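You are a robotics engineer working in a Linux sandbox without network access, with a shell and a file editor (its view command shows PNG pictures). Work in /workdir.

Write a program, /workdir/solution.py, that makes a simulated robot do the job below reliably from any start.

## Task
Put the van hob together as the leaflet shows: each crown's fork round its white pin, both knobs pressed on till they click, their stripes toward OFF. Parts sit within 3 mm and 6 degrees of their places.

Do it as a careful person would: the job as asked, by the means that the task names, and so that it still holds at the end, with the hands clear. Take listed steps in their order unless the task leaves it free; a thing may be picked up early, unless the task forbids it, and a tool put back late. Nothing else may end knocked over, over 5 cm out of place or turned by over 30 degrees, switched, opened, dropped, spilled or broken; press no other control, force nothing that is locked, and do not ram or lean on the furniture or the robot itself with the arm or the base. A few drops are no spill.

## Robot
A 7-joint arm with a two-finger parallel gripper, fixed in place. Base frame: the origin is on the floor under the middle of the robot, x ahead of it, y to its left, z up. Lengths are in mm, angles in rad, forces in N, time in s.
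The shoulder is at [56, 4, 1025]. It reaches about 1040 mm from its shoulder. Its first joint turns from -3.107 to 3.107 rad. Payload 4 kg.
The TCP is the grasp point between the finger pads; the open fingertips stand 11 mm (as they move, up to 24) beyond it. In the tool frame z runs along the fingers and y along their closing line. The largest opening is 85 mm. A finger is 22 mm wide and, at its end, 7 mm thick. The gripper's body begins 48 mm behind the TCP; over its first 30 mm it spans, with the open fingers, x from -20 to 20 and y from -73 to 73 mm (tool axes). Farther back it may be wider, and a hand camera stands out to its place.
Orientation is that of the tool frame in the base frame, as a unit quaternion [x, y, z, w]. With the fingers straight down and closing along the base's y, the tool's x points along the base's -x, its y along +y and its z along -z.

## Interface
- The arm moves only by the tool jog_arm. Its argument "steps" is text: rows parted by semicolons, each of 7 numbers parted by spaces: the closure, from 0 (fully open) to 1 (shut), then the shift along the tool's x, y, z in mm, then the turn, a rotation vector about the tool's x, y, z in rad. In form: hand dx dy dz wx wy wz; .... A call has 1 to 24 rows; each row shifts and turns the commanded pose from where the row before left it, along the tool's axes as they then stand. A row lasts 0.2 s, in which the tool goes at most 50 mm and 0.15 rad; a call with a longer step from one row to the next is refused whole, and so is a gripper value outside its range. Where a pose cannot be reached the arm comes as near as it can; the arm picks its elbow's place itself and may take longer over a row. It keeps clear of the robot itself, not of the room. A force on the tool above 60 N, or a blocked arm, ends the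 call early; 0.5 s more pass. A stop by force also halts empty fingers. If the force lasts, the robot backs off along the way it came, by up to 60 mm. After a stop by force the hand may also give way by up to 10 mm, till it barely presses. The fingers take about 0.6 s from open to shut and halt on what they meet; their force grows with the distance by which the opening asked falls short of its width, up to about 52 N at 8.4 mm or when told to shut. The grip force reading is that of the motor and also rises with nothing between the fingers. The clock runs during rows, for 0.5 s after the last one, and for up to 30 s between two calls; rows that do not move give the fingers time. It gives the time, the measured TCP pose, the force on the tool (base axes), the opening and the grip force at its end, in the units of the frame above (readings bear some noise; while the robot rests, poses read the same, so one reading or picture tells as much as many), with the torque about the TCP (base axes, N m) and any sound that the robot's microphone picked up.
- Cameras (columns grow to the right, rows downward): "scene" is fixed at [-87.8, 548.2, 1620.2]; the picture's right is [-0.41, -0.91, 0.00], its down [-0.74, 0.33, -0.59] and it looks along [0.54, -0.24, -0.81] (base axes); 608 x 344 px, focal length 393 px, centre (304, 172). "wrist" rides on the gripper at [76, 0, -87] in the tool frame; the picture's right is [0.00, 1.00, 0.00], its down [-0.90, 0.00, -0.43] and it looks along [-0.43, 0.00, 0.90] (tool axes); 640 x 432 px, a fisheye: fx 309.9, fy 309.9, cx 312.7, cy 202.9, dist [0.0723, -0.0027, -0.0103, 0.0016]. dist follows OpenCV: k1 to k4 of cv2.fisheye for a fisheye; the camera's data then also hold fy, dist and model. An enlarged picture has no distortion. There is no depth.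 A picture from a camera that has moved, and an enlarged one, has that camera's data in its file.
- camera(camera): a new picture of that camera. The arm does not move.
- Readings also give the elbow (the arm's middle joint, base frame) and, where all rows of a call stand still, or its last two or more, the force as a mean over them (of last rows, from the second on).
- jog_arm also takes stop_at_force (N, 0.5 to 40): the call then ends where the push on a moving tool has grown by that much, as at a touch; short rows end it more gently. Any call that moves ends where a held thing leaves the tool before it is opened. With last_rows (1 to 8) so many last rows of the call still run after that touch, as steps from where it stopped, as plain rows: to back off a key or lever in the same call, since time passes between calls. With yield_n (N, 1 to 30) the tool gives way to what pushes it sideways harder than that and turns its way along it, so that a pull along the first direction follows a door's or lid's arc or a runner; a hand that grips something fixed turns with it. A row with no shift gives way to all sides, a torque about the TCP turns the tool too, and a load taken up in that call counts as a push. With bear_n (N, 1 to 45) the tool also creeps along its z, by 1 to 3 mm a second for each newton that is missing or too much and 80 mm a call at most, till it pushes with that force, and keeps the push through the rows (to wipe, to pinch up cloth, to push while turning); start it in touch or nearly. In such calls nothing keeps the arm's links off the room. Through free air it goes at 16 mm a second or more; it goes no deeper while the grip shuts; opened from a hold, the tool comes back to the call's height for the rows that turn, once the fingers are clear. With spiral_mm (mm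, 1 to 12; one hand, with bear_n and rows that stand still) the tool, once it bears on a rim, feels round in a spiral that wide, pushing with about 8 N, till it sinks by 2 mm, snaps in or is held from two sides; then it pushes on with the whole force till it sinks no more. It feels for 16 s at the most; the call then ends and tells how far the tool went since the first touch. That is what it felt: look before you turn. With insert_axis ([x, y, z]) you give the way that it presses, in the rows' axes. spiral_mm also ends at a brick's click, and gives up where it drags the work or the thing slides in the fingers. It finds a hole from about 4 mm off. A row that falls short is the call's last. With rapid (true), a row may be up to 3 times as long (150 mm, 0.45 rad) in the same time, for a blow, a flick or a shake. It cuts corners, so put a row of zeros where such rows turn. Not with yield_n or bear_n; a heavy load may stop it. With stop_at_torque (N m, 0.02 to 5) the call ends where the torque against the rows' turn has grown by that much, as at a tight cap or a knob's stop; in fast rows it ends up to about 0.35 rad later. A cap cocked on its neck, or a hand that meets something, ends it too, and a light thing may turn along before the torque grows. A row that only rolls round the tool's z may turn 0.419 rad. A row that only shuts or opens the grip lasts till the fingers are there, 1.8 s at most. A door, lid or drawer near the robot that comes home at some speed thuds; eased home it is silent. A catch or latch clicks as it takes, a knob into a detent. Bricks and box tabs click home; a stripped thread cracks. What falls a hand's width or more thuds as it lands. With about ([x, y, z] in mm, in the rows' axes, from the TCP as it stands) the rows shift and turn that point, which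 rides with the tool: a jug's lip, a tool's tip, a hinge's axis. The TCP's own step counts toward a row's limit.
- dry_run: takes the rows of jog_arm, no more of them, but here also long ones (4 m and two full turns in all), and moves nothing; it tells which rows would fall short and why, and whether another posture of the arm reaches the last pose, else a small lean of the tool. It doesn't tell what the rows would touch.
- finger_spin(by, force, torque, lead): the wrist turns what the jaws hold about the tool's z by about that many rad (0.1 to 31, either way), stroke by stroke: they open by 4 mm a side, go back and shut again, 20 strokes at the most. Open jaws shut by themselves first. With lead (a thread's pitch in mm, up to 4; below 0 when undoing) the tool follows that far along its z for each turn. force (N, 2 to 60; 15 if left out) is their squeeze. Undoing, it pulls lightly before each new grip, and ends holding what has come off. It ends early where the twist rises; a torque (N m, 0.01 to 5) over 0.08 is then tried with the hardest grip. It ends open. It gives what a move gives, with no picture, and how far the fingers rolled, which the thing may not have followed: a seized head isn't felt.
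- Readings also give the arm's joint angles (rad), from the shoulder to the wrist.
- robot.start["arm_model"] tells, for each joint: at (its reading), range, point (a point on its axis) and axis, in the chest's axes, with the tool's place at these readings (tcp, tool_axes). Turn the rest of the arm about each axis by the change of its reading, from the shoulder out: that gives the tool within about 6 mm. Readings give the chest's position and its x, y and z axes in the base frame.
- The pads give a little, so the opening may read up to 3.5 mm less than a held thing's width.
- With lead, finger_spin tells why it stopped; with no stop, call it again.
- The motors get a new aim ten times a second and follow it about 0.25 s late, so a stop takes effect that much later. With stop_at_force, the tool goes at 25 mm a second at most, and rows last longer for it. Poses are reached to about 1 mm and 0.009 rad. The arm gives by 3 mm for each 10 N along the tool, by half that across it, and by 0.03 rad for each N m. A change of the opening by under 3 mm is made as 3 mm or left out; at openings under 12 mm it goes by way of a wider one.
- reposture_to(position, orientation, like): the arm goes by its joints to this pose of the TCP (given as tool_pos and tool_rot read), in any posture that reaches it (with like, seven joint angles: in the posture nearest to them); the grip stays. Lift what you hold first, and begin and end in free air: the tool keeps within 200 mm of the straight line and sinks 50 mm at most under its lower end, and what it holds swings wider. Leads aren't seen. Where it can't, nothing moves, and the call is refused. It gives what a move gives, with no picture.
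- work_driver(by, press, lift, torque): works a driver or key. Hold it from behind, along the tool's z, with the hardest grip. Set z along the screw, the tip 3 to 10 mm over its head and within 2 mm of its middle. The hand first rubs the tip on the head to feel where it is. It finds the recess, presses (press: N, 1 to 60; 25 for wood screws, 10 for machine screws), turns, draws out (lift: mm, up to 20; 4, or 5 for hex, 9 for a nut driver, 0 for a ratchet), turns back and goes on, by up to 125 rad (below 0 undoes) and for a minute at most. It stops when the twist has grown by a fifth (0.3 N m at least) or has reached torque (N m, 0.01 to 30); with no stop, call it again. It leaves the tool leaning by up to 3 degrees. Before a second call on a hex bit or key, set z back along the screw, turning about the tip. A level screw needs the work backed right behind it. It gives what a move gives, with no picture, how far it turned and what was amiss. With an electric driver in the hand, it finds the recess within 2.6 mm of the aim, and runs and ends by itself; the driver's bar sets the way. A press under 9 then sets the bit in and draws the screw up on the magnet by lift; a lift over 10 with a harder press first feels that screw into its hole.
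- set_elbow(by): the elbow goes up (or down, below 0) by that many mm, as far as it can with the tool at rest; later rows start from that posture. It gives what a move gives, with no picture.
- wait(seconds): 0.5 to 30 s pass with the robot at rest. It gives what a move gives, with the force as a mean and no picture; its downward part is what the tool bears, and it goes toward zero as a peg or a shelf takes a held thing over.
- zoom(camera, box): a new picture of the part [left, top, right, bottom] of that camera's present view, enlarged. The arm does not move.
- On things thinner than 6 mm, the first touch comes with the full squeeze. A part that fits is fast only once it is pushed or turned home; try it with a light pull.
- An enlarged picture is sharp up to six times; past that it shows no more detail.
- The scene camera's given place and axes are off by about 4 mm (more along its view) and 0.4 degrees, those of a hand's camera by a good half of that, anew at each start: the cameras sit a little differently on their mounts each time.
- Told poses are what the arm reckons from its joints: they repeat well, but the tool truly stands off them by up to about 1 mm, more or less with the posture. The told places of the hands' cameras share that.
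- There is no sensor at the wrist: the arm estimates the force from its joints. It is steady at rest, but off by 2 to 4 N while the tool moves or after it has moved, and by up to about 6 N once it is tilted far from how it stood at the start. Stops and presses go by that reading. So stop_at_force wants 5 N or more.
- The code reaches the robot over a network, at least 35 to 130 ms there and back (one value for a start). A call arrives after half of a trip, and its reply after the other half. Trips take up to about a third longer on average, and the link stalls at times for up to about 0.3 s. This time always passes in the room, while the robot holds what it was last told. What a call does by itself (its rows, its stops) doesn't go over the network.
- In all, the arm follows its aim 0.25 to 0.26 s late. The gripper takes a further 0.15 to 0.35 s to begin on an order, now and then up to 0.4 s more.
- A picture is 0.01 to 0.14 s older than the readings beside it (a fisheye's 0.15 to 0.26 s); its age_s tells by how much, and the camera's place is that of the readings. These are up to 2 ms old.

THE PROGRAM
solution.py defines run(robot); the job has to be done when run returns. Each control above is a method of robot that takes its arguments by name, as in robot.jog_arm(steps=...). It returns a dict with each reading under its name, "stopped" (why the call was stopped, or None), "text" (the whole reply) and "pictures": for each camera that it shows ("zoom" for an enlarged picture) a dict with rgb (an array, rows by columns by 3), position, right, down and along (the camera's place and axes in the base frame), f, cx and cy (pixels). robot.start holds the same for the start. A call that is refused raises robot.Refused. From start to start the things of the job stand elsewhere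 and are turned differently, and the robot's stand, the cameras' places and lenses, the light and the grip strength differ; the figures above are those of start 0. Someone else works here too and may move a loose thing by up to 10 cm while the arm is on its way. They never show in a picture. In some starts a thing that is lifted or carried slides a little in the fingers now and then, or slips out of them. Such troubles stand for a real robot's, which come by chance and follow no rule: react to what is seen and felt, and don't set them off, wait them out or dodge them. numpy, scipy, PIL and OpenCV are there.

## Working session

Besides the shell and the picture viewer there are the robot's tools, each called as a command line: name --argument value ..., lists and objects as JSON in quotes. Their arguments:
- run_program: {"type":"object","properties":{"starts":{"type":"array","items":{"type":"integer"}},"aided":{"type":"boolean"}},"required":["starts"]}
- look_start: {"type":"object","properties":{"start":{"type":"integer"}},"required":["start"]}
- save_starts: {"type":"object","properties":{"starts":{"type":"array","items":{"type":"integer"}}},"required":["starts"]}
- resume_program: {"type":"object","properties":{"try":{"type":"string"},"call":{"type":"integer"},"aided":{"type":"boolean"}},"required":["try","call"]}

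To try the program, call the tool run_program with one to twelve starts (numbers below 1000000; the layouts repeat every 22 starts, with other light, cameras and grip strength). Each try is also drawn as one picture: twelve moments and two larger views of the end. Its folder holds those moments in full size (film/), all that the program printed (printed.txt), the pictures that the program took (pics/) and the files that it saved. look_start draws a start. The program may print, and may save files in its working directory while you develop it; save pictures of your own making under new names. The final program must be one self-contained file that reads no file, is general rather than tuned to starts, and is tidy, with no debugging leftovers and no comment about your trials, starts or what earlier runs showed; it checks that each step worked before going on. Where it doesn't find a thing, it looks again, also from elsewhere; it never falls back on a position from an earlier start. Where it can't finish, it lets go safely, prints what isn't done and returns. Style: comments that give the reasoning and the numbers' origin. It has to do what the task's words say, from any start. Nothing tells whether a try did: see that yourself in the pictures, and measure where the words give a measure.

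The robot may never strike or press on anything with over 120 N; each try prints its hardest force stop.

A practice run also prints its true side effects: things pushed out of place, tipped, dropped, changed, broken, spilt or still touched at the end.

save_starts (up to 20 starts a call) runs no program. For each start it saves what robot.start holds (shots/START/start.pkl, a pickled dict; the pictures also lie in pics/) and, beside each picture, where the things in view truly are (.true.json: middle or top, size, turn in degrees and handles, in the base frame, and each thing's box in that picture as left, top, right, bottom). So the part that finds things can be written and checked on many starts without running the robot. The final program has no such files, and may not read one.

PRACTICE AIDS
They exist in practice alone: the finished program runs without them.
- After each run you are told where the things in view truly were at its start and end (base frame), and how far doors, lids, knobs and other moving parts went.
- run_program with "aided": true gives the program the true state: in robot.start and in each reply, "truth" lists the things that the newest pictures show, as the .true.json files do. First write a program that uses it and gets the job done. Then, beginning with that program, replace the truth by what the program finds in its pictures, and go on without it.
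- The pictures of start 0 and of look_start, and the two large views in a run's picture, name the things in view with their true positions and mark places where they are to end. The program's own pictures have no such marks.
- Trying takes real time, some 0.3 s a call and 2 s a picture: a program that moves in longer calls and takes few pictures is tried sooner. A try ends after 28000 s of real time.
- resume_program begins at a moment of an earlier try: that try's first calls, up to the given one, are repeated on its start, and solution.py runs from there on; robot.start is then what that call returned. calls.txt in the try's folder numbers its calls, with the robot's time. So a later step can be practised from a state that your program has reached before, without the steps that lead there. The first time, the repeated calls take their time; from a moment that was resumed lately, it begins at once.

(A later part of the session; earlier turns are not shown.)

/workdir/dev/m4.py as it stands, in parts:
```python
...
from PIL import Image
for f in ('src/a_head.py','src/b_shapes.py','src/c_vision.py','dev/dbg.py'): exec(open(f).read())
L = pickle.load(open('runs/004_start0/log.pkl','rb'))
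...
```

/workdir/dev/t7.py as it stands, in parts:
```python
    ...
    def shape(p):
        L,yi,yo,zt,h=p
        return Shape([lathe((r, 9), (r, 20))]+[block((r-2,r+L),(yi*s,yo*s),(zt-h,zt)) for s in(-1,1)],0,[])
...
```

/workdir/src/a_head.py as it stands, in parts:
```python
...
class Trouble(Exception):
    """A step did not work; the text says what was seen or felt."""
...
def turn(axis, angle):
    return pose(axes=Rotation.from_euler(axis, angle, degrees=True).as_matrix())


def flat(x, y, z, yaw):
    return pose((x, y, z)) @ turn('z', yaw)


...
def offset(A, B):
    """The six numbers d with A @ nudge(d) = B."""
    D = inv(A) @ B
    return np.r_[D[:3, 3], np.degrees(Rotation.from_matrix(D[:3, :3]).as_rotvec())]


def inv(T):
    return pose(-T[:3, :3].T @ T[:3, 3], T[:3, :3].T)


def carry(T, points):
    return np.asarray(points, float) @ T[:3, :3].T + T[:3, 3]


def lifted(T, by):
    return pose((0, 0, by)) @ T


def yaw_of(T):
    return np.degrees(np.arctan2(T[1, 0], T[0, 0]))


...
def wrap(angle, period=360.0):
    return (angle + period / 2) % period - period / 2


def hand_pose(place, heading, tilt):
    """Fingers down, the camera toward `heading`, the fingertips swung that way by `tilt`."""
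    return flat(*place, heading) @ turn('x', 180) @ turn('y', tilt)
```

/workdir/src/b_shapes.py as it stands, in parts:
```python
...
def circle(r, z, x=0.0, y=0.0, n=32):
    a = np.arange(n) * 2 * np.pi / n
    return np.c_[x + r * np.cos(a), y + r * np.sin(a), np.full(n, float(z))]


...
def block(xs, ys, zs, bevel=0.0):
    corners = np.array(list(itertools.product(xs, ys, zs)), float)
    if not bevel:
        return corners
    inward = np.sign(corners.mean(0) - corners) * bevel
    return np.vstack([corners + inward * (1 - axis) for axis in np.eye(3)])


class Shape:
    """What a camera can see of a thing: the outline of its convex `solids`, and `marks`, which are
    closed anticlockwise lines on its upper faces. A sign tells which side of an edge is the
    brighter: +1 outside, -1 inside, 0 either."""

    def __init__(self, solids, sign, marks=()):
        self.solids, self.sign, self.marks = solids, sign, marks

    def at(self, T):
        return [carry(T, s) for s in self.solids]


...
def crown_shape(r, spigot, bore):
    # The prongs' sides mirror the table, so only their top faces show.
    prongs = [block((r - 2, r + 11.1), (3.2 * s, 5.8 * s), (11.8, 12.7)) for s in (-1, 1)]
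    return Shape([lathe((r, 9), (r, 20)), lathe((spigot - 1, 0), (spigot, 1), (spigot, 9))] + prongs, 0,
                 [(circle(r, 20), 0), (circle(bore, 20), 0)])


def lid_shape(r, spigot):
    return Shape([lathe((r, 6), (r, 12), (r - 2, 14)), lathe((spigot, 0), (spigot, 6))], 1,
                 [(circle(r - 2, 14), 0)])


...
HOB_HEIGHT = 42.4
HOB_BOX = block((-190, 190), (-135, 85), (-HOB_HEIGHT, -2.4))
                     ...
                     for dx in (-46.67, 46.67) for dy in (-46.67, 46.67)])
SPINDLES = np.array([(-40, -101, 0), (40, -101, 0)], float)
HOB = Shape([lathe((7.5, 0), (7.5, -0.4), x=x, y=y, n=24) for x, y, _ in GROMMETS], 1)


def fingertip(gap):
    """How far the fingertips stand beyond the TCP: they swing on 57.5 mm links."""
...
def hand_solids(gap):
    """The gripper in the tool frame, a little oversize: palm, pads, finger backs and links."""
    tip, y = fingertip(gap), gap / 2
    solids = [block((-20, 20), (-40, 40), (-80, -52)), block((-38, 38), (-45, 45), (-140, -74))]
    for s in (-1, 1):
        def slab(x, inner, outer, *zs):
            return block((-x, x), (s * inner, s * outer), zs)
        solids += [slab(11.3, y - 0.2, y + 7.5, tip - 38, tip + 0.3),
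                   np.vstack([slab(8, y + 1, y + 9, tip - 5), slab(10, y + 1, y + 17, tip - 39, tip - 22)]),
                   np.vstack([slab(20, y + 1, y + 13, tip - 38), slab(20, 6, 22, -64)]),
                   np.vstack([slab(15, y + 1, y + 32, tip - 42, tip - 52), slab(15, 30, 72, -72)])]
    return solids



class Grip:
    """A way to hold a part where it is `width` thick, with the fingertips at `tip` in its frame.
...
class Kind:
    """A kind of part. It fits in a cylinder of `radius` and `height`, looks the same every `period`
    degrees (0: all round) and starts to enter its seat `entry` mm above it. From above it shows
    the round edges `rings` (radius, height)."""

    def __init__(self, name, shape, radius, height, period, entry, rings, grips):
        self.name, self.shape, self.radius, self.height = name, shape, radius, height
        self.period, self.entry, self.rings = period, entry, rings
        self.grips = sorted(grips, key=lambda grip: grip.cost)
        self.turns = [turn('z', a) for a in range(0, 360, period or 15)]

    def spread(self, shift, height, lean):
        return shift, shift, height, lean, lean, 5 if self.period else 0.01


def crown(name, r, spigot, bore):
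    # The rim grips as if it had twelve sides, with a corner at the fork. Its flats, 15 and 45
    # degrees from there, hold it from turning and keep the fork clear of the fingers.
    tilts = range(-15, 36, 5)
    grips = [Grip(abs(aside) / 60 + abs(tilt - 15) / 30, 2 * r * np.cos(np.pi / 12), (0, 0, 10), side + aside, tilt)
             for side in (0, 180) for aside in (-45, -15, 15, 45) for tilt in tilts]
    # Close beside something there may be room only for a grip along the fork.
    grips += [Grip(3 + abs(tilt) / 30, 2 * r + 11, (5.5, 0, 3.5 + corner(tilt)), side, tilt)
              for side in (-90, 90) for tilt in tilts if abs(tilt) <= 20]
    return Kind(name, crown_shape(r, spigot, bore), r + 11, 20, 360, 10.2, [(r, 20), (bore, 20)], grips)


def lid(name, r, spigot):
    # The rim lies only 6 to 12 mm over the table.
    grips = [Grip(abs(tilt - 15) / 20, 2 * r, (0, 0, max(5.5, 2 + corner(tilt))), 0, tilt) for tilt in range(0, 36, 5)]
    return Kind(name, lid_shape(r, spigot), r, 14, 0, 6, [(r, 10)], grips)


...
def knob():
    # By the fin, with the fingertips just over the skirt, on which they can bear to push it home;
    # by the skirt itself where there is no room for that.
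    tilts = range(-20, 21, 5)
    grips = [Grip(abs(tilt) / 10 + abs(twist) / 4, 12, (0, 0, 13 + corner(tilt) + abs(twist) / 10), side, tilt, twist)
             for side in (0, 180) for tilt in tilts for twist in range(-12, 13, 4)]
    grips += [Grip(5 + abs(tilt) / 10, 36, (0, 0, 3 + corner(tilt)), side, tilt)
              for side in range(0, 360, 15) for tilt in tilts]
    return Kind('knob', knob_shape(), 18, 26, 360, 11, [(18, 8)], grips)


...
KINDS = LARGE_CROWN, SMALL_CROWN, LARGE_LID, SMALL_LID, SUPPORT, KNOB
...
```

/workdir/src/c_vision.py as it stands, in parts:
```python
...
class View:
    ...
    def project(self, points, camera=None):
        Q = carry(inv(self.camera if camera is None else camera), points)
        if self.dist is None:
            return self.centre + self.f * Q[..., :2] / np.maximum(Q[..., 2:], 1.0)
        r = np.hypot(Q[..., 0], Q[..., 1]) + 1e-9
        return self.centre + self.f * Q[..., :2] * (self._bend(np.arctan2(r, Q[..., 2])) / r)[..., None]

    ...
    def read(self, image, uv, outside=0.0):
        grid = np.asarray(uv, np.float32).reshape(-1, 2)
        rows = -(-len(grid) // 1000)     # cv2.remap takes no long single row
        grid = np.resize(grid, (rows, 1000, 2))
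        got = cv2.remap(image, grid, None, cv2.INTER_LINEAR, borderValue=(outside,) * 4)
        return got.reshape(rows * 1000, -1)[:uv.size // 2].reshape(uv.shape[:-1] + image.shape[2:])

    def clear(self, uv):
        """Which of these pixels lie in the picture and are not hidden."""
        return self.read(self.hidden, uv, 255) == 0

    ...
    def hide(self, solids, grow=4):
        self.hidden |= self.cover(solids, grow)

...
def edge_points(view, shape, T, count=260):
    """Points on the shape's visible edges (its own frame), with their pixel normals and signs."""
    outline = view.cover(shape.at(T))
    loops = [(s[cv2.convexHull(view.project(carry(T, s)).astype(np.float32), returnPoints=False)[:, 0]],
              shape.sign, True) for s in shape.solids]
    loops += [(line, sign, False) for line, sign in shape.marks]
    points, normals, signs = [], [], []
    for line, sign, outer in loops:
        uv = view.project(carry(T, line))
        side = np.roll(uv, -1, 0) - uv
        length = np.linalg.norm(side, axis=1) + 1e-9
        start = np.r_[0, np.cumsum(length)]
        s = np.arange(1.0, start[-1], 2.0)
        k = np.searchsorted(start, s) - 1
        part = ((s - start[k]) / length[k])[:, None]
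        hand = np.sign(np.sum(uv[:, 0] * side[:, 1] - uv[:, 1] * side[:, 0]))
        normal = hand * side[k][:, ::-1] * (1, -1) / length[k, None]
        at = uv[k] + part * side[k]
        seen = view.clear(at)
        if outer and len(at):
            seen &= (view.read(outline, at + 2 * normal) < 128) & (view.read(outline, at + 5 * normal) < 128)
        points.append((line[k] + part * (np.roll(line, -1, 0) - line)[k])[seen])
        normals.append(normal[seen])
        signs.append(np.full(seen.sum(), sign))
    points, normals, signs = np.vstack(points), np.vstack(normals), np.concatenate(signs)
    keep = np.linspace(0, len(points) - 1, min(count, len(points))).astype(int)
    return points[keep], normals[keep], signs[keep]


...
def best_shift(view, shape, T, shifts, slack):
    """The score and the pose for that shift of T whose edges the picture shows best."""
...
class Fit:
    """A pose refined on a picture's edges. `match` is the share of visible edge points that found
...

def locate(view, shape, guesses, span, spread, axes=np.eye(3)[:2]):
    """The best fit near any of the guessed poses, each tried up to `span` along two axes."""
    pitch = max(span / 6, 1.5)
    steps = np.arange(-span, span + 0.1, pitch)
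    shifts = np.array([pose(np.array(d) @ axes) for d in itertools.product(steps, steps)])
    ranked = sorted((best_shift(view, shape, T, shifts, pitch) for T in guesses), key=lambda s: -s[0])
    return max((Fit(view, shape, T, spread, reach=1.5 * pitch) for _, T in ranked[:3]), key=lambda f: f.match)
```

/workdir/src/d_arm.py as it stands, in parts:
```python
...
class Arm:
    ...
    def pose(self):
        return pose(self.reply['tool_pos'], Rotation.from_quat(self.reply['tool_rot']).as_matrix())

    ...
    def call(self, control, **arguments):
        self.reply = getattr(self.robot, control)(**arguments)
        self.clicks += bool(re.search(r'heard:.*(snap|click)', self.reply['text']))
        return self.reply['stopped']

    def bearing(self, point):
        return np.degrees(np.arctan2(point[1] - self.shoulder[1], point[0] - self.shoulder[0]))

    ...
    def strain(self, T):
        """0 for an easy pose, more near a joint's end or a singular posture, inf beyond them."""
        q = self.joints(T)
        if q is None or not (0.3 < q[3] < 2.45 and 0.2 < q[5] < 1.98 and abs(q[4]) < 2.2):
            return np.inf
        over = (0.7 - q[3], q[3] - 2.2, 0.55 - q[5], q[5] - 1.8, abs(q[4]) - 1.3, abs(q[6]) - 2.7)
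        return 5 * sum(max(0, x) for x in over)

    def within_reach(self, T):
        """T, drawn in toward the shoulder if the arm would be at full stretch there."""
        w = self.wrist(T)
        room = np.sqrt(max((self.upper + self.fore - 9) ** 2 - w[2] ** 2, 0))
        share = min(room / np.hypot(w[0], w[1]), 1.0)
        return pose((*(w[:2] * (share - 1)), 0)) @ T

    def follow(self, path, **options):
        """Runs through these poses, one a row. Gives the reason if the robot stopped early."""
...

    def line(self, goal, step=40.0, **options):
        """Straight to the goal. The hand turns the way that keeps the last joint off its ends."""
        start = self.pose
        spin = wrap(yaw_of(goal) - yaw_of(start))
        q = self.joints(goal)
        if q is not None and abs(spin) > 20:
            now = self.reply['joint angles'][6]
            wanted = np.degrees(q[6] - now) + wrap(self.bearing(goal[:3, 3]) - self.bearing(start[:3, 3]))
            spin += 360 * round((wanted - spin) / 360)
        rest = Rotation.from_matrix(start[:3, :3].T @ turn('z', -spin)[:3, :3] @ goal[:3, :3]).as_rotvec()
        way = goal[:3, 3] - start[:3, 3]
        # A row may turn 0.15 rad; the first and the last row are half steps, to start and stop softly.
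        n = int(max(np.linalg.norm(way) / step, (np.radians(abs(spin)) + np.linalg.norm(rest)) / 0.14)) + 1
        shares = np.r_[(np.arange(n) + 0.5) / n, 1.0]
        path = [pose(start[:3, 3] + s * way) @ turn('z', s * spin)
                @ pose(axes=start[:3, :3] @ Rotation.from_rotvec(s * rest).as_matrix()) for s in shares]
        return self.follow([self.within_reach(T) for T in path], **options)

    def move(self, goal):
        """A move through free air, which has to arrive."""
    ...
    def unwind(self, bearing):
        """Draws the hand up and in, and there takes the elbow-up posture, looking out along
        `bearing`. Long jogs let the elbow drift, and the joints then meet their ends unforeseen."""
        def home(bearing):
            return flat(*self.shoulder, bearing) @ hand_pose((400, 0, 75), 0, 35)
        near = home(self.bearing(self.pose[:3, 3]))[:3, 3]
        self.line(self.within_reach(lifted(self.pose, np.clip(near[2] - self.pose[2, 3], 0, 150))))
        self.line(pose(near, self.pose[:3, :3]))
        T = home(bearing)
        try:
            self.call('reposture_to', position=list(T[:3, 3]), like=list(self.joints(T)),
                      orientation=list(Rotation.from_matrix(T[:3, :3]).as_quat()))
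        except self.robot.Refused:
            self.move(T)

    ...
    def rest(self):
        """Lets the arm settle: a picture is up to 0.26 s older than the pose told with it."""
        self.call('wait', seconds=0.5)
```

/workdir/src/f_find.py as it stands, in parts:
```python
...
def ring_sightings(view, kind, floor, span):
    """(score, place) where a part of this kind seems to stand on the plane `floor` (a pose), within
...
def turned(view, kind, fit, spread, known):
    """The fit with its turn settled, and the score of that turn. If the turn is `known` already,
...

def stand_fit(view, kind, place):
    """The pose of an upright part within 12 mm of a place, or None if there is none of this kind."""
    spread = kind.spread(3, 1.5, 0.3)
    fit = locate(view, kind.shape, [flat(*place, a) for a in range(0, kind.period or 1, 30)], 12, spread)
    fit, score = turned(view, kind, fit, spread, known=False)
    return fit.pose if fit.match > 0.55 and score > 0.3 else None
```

View /workdir/runs/010_start8/film.png

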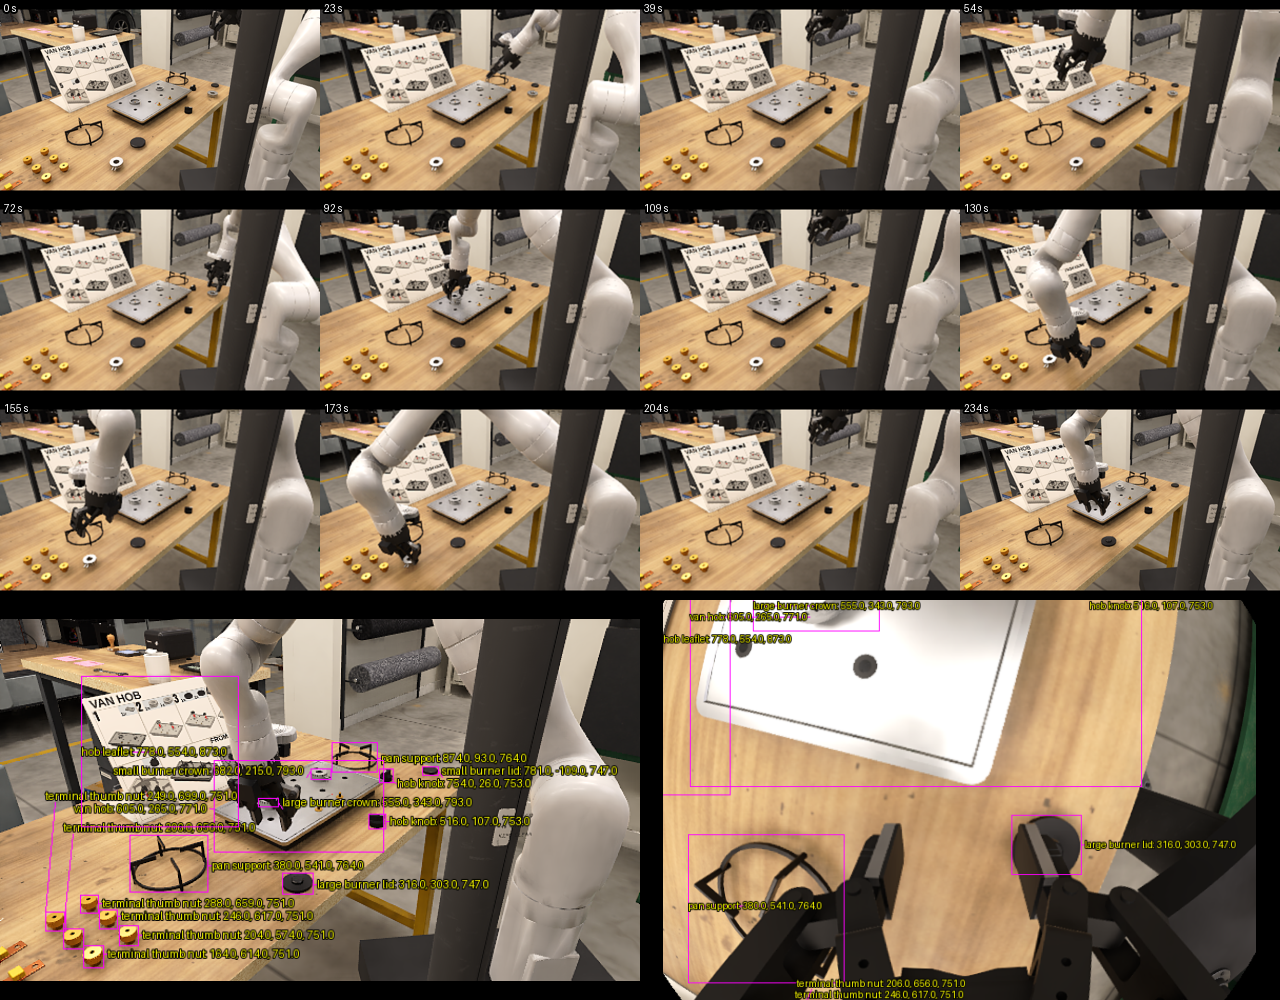

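```bash
cd /workdir && mkdir -p bak && cp -r src bak/src_009 && python3 - <<'EOF'
import re
def sub(f, a, b, n=1):
    s = open(f).read(); assert s.count(a) == n, (f, a, s.count(a)); open(f, 'w').write(s.replace(a, b))

f = 'src/b_shapes.py'
sub(f, '''    closed anticlockwise lines on its upper faces. A sign tells which side of an edge is the
    brighter: +1 outside, -1 inside, 0 either."""''', '''    closed lines on its top or its underside. A sign tells which side of an edge is the brighter:
    +1 outside, -1 inside, 0 either."""''')
sub(f, "[(circle(r, 20), 0), (circle(bore, 20), 0)])", "[(circle(r, 20), 0), (circle(bore, 20), 0), (circle(spigot - 1, 0), 0), (circle(bore, 0), 0)])")
sub(f, "[(circle(r - 2, 14), 0)])", "[(circle(r - 2, 14), 0), (circle(spigot, 0), 0)])")
sub(f, '''SPINDLES = np.array([(-40, -101, 0), (40, -101, 0)], float)
''', '''SPINDLES = np.array([(-40, -101, 0), (40, -101, 0)], float)
# What stands on its plate, as cylinders (x, y, radius, top): spindles, burner cups and white pins.
FIXTURES = [(-40, -101, 9, 13), (40, -101, 9, 13), (-90, 0, 26, 10), (90, 0, 20, 10),
            (-90, -33, 2, 20), (90, -27, 2, 20)]
''')
sub(f, "    return solids\n\n\n\nclass Grip", "    return solids\n\n\nclass Grip")
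sub(f, '''    the round edges `rings` (radius, height)."""

    def __init__(self, name, shape, radius, height, period, entry, rings, grips):
        self.name, self.shape, self.radius, self.height = name, shape, radius, height
        self.period, self.entry, self.rings = period, entry, rings
        self.grips = sorted(grips, key=lambda grip: grip.cost)
        self.turns = [turn('z', a) for a in range(0, 360, period or 15)]

    def spread(self, shift, height, lean):
        return shift, shift, height, lean, lean, 5 if self.period else 0.01
''', '''    the round edges `rings` (radius, height). After a fall it may lie tipped over by one of `leans`;
    it is then taken by its `rim` (width, height, headings)."""

    def __init__(self, name, shape, radius, height, period, entry, rings, grips, leans=(), rim=(0, 0, ())):
        self.name, self.shape, self.radius, self.height = name, shape, radius, height
        self.period, self.entry, self.rings, self.leans, self.rim = period, entry, rings, leans, rim
        self.grips = sorted(grips, key=lambda grip: grip.cost)
        self.turns = [turn('z', a) for a in range(0, 360, period or 15)]
        self.points = np.unique(np.vstack(shape.solids).round(), axis=0)

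    def spread(self, shift, height, lean):
        return shift, shift, height, lean, lean, 5 if self.period else 0.01

    def middle(self, T):
        return carry(T, (0, 0, self.height / 2))

    def resting(self, attitude, place):
        """The pose in which the part, turned like `attitude`, touches a level floor at `place`."""
        return pose(place - np.r_[self.middle(attitude)[:2], carry(attitude, self.points)[:, 2].min()]) @ attitude

    def attitudes(self, leans, step):
        """The part tipped by these angles to every side, `step` degrees apart. A fork points upward
        in them, and is looked for later; a fin or bars change the outline and are tried all round."""
        spins = range(180, 180 + self.period // 2 + step, step) if self.shape.sign and self.period else [180]
        return [turn('z', side) @ turn('y', lean) @ turn('z', spin)
                for lean in leans for side in range(0, 360 if lean % 180 else 1, step) for spin in spins]

    def rim_grips(self):
        """Grips across the rim from all round. A rim that lies flat on the table is reached only by
        a corner of the pads."""
        width, z, headings = self.rim
        return [Grip(cost, width, carry(hand_pose((0, 0, z), heading, tilt), (aside, 0, beyond)), heading, tilt)
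                for cost, aside, beyond in ((0, 0, 8), (0.5, 5, 5), (0.5, -5, 5), (1, 8, 3), (1, -8, 3))
                for heading in headings for tilt in range(-180, 180, 10)]
''')
sub(f, '''    tilts = range(-15, 36, 5)
    grips = [Grip(abs(aside) / 60 + abs(tilt - 15) / 30, 2 * r * np.cos(np.pi / 12), (0, 0, 10), side + aside, tilt)
             for side in (0, 180) for aside in (-45, -15, 15, 45) for tilt in tilts]
''', '''    width, flats = 2 * r * np.cos(np.pi / 12), (-45, -15, 15, 45, 135, 165, 195, 225)
    tilts = range(-15, 36, 5)
    grips = [Grip(abs(wrap(side, 180)) / 60 + abs(tilt - 15) / 30, width, (0, 0, 10), side, tilt)
             for side in flats for tilt in tilts]
''')
sub(f, "[(r, 20), (bore, 20)], grips)", "[(r, 20), (bore, 20)], grips,\n                (90, 180), (width, 12, flats))")
sub(f, "[(r, 10)], grips)", "[(r, 10)], grips, (90, 180), (2 * r, 7.5, [0]))")
sub(f, "[(18, 8)], grips)", "[(18, 8)], grips, (90, 130, 180), (36, 6, range(0, 360, 15)))")

f = 'src/c_vision.py'
sub(f, "    loops += [(line, sign, False) for line, sign in shape.marks]\n", '''    eye = carry(inv(T), view.camera[:3, 3])[2]
    loops += [(line, sign, False) for line, sign in shape.marks if (eye > line[0, 2] if line[0, 2] else eye < 0)]
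''')
sub(f, '''

def locate(view, shape, guesses, span, spread, axes=np.eye(3)[:2]):
    """The best fit near any of the guessed poses, each tried up to `span` along two axes."""''', '''
def locate(view, shape, guesses, span, spread, axes=np.eye(3)[:2], refine=3):
    """The best fit near any of the guessed poses, each tried up to `span` along two axes."""''')
sub(f, "    return max((Fit(view, shape, T, spread, reach=1.5 * pitch) for _, T in ranked[:3]), key=lambda f: f.match)\n",
 "    return max((Fit(view, shape, T, spread, reach=1.5 * pitch) for _, T in ranked[:refine]), key=lambda f: f.match)\n\n")

f = 'src/d_arm.py'
sub(f, '''        self.reply = getattr(self.robot, control)(**arguments)
''', '''        try:
            self.reply = getattr(self.robot, control)(**arguments)
        except self.robot.Refused as refusal:
            raise Trouble('%s was refused: %s' % (control, refusal))
''')
sub(f, '''    def line(self, goal, step=40.0, **options):
        """Straight to the goal. The hand turns the way that keeps the last joint off its ends."""
''', '''    def path(self, goal, step):
        """Poses straight to the goal. The hand turns the way that keeps the last joint off its ends."""
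''')
sub(f, '''        path = [pose(start[:3, 3] + s * way) @ turn('z', s * spin)
                @ pose(axes=start[:3, :3] @ Rotation.from_rotvec(s * rest).as_matrix()) for s in shares]
        return self.follow([self.within_reach(T) for T in path], **options)
''', '''        return [self.within_reach(pose(start[:3, 3] + s * way) @ turn('z', s * spin)
                                  @ pose(axes=start[:3, :3] @ Rotation.from_rotvec(s * rest).as_matrix()))
                for s in shares]

    def line(self, goal, step=40.0, **options):
        return self.follow(self.path(goal, step), **options)
''')
sub(f, "        except self.robot.Refused:\n            self.move(T)", "        except Trouble:\n            self.move(T)")
sub(f, "        self.call('wait', seconds=0.5)\n\n", "        self.call('wait', seconds=0.5)\n")

f = 'src/f_find.py'
s = open(f).read(); s = s[:s.index('def stand_fit')] + '''def fallen_sightings(view, kind, floor, middle):
    """Where, within 150 mm of a point, a part of this kind may lie whichever way up; the likeliest
    place first. `floor` drops points onto what is under them. Much slower than ring_sightings."""
    steps, tiles = np.arange(-28, 29, 4), np.arange(-120, 121, 60)
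    grid = np.array(list(itertools.product(steps, steps, [0])))
    attitudes, found = kind.attitudes((0, *kind.leans), 45), []
    for tile in itertools.product(tiles, tiles, [0]):
        centre = floor(middle + tile)
        shifts = np.array([pose(d) for d in floor(centre + grid) - centre])
        score, T = max((best_shift(view, kind.shape, kind.resting(A, centre), shifts, 4) for A in attitudes),
                       key=lambda s: s[0])
        found.append((score, floor(kind.middle(T))))
    places = []
    for score, place in sorted(found, key=lambda s: -s[0]):
        if score > 0.25 and all(np.linalg.norm(place - p) > 12 for p in places):
            places.append(place)
    return places


def rest_fit(view, kind, place):
    """The pose of a part of this kind that lies within 12 mm of a place, or None if there is none."""
    def fit(attitudes, spread, refine):
        guesses = [kind.resting(A, place) for A in attitudes]
        found, score = turned(view, kind, locate(view, kind.shape, guesses, 12, spread, refine=refine), spread, False)
        return found.match * (score > 0.3), found.pose

    match, T = fit([turn('z', a) for a in range(0, kind.period or 1, 30)], kind.spread(3, 1.5, 0.3), 3)
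    if match < 0.8:
        # It may have tipped over, or lean on something. So free a fit has to be clearly better.
        other, tipped = fit(kind.attitudes((0, 22, *kind.leans), 30), kind.spread(6, 6, 12), 12)
        if other > max(match + 0.1, 0.6):
            hover = carry(tipped, kind.points)[:, 2].min() - place[2]
            return lifted(tipped, -hover if hover < 4 else 0) if -5 < hover < 35 else None
    return T if match > 0.55 else None
'''
open(f, 'w').write(s)
EOF
cat > src/g_bench.py <<'EOF'


class Bench:
    """What is known of the table: the hob, the parts seen lying about and those already in place."""

    def __init__(self, hob, shoulder):
        self.hob, self.shoulder = hob, shoulder
        self.sightings = []     # (score, kind, place) on the table
        self.placed = []        # (kind, seat) in the hob's frame
        self.stands = []        # where the parts stood at first

    @property
    def table(self):
        return self.hob[2, 3] - HOB_HEIGHT

    @property
    def highest(self):
        """The top of the tallest thing on the table; the white pins stand 20 mm over the hob."""
        return self.hob[2, 3] + max([20] + [seat[2, 3] + kind.height for kind, seat in self.placed])

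    def floor(self, points, margin=0):
        """These points dropped onto the hob's plate, taken `margin` wider, or onto the table."""
        p, low, high = carry(inv(self.hob), points), HOB_BOX.min(0), HOB_BOX.max(0)
        over = ((p > low - margin) & (p < high + margin))[..., :2].all(-1, keepdims=True)
        return np.concatenate([points[..., :2], self.hob[2, 3] + np.where(over, high[2], low[2])], -1)

    def plausible(self, place):
        """Whether a part can lie here; within 280 mm of the arm's axis there is only its own stand."""
        return 280 < np.linalg.norm((place - self.shoulder)[:2]) < 1050

    def scan(self, view, middle, span):
        """Notes what this picture shows on the table within `span` of a point."""
        hidden = view.hidden.copy()
        view.hide([carry(self.hob, HOB_BOX)], 0)
        floor = flat(*middle[:2], self.table, yaw_of(self.hob))
        self.sightings += [(score, kind, place) for kind in KINDS
                           for score, place in ring_sightings(view, kind, floor, (span, span)) if self.plausible(place)]
        view.hidden = hidden

    def forget(self, middle, radius, view=None):
        """Drops the sightings round a point; with a view, only those that it shows whole."""
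        def gone(kind, place):
            return np.linalg.norm((place - middle)[:2]) < radius and (
                view is None or view.clear(view.project(place + circle(kind.radius, 10))).mean() > 0.8)
        self.sightings = [s for s in self.sightings if not gone(*s[1:])]

    def things(self, least=0.0):
        """The sightings that score more than `least` and that no better one overlaps."""
        kept = []
        for score, kind, place in sorted(self.sightings, key=lambda s: -s[0]):
            if score > least and all(np.linalg.norm(place - p) > 0.75 * (kind.radius + k.radius) for _, k, p in kept):
                kept.append((score, kind, place))
        return kept

    def likeliest(self, kind, ruled_out, near=None):
        """Where to look for a part of this kind, or None. A sighting that nothing contests comes
        first; of two good ones, that which is nearer to `near`."""
        for sightings in self.things(), self.sightings:
            own = [(score - (0 if near is None else min(np.linalg.norm(place - near) / 1000, 0.2)), place)
                   for score, k, place in sightings
                   if k is kind and all(np.linalg.norm(place - p) > 15 for p in ruled_out)]
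            if own:
                return max(own, key=lambda s: s[0])[1]
        return None

    def taken(self, kind, place):
        """Whether a look-alike of this kind, already in its seat, stands at that place."""
        return any(k.shape.sign == kind.shape.sign and abs(k.radius - kind.radius) < 12
                   and np.linalg.norm((carry(self.hob, seat[:3, 3]) - place)[:2]) < 15 for k, seat in self.placed)

    def obstacles(self, kind=None, part=None):
        """Upright cylinders (x, y, radius, top) in the hob's frame, but for the part at the pose
        `part` and what that stands in."""
        loose = [(k, carry(inv(self.hob), p)) for _, k, p in self.things(0.42)]
        seated = [(k, seat[:3, 3]) for k, seat in self.placed]
        found = np.array(FIXTURES + [(*p[:2], k.radius, p[2] + k.height) for k, p in seated + loose])
        if kind is None:
            return found
        own = [9] * len(FIXTURES) + [20] * len(seated) + [0.6 * (kind.radius + k.radius) for k, _ in loose]
        return found[np.linalg.norm(found[:, :2] - carry(inv(self.hob), kind.middle(part))[:2], axis=1) > own]

    def room(self, points, obstacles):
        """The least distance from these points to an obstacle, the hob or the leaflet."""
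        p = carry(inv(self.hob), points)
        x, y, z = p.T[:, :, None]
        to_parts = np.maximum(np.hypot(x - obstacles[:, 0], y - obstacles[:, 1]) - obstacles[:, 2],
                              z - obstacles[:, 3])
        to_hob = np.maximum(HOB_BOX.min(0) - p, p - HOB_BOX.max(0)).max(1)
        # The leaflet stands some 150 mm behind the burners, leans back and is 265 mm tall.
        to_leaflet = np.maximum(140 + 0.45 * (z + HOB_HEIGHT) - y, z + HOB_HEIGHT - 280)
        return min(to_parts.min(), to_hob.min(), to_leaflet.min())

    def headroom(self, points, obstacles, margin):
        """How far these points can sink before one is level with something within `margin` of it."""
        x, y, z = carry(inv(self.hob), points).T[:, :, None]
        near = np.hypot(x - obstacles[:, 0], y - obstacles[:, 1]) < obstacles[:, 2] + margin
        return min(np.where(near, z - obstacles[:, 3], np.inf).min(), (points - self.floor(points, margin))[:, 2].min())

    def free_spots(self, kind, part):
        """Three roomy places to set a part down, not far from it. They lie between places where
        parts have stood, so they are surely on the table."""
        obstacles = self.obstacles(kind, part)
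        spots = [(a + b) / 2 for a, b in itertools.combinations_with_replacement(self.stands, 2)]
        rooms = [min(self.room(spot[None], obstacles) - kind.radius, 60) for spot in spots]
        ranked = sorted(zip(rooms, spots), key=lambda s: np.linalg.norm(s[1] - part[:3, 3]) / 20 - s[0])
        return [spot for room, spot in ranked[:3] if room > 10]


# ------------------------------------------------------------------------------------- planning

@functools.lru_cache
def hand_points(*gaps):
    """Points all over the gripper at these openings, the camera's housing and the wrist (tool frame)."""
    solids = [s for gap in gaps for s in hand_solids(gap)]
    solids += [block((30, 105), (-45, 45), (-135, -70)), block((-48, 48), (-48, 48), (-300, -140))]
    return np.unique(np.vstack([(s[:, None] + s).reshape(-1, 3) / 2 for s in solids]).round(1), axis=0)


def easiest(arm, bench, grip, in_part, parts, obstacles, shunned=()):
    """The cost and the pose of that one of the part's poses at which the tool, standing at `in_part`,
    has it easiest. Tool poses near those in `shunned`, which were tried in vain, cost extra."""
    options = [(np.inf, None)]
    for part in parts:
        tool = part @ in_part
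        points = carry(tool, hand_points(grip.width, grip.opening))
        cost = arm.strain(tool) if points[:, 2].min() > bench.table + 0.5 else np.inf
        if cost < np.inf:
            room = bench.room(points, obstacles)
            cost += np.inf if room < 1 else max(0, 10 - room) / 3
            cost += sum(2 for S in shunned if np.linalg.norm(offset(S, tool)) < 20)
            options.append((cost + abs(wrap(yaw_of(tool) - arm.bearing(tool[:3, 3]))) / 300, part))
    return min(options, key=lambda o: o[0])


def way_to_seat(arm, bench, kind, part, seat, shunned):
    """The easiest grip that serves at the part's pose and at its seat, with these two poses, each
    turned to the likeness that suits the grip best. None if there is no such grip."""
    by_part, by_seat = bench.obstacles(kind, part), bench.obstacles(kind, seat)
    least, way = np.inf, None
    for grip in kind.grips:
        if grip.cost < least:
            here, start = easiest(arm, bench, grip, grip.take, part @ kind.turns, by_part, shunned)
            there, end = easiest(arm, bench, grip, grip.hold, seat @ kind.turns, by_seat)
            if grip.cost + here + there < least:
                least, way = grip.cost + here + there, (grip, start, end)
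    return way


def way_to_table(arm, bench, kind, part, shunned):
    """Likewise, to stand the part upright on a free spot. The hand can swing through only some 115
    degrees over a table, so an overturned part is left on its edge, leaning the right way: its
    weight brings it down from up to 80 degrees."""
    obstacles, spots = bench.obstacles(kind, part), bench.free_spots(kind, part)
    takes = [(grip, *easiest(arm, bench, grip, grip.take, part @ kind.turns, obstacles, shunned))
             for grip in kind.rim_grips()]
    takes = sorted(takes, key=lambda t: t[0].cost + t[1])
    least, way = np.inf, None
    for lean in sorted(range(-70, 71, 10), key=abs):
        for grip, here, start in takes:
            attitude = pose(axes=Rotation.from_rotvec(np.radians(lean) * grip.hold[:3, 1]).as_matrix())
            if abs(lean) / 10 + grip.cost + here < least and (attitude @ grip.hold)[2, 2] < -0.15:
                end = kind.resting(attitude, np.zeros(3))
                cost = abs(lean) / 10 + grip.cost + here + kind.middle(end)[2] / 3    # the fork must not prop it up
                ends = [flat(*spot, side) @ end for spot in spots for side in range(0, 360, 30)]
                there, end = easiest(arm, bench, grip, grip.hold, ends, obstacles, shunned)
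                if cost + there < least:
                    least, way = cost + there, (grip, start, end)
    if way is None:
        raise Trouble('no grip reaches the %s' % kind.name)
    return way
EOF
```

```text
(no output)
```

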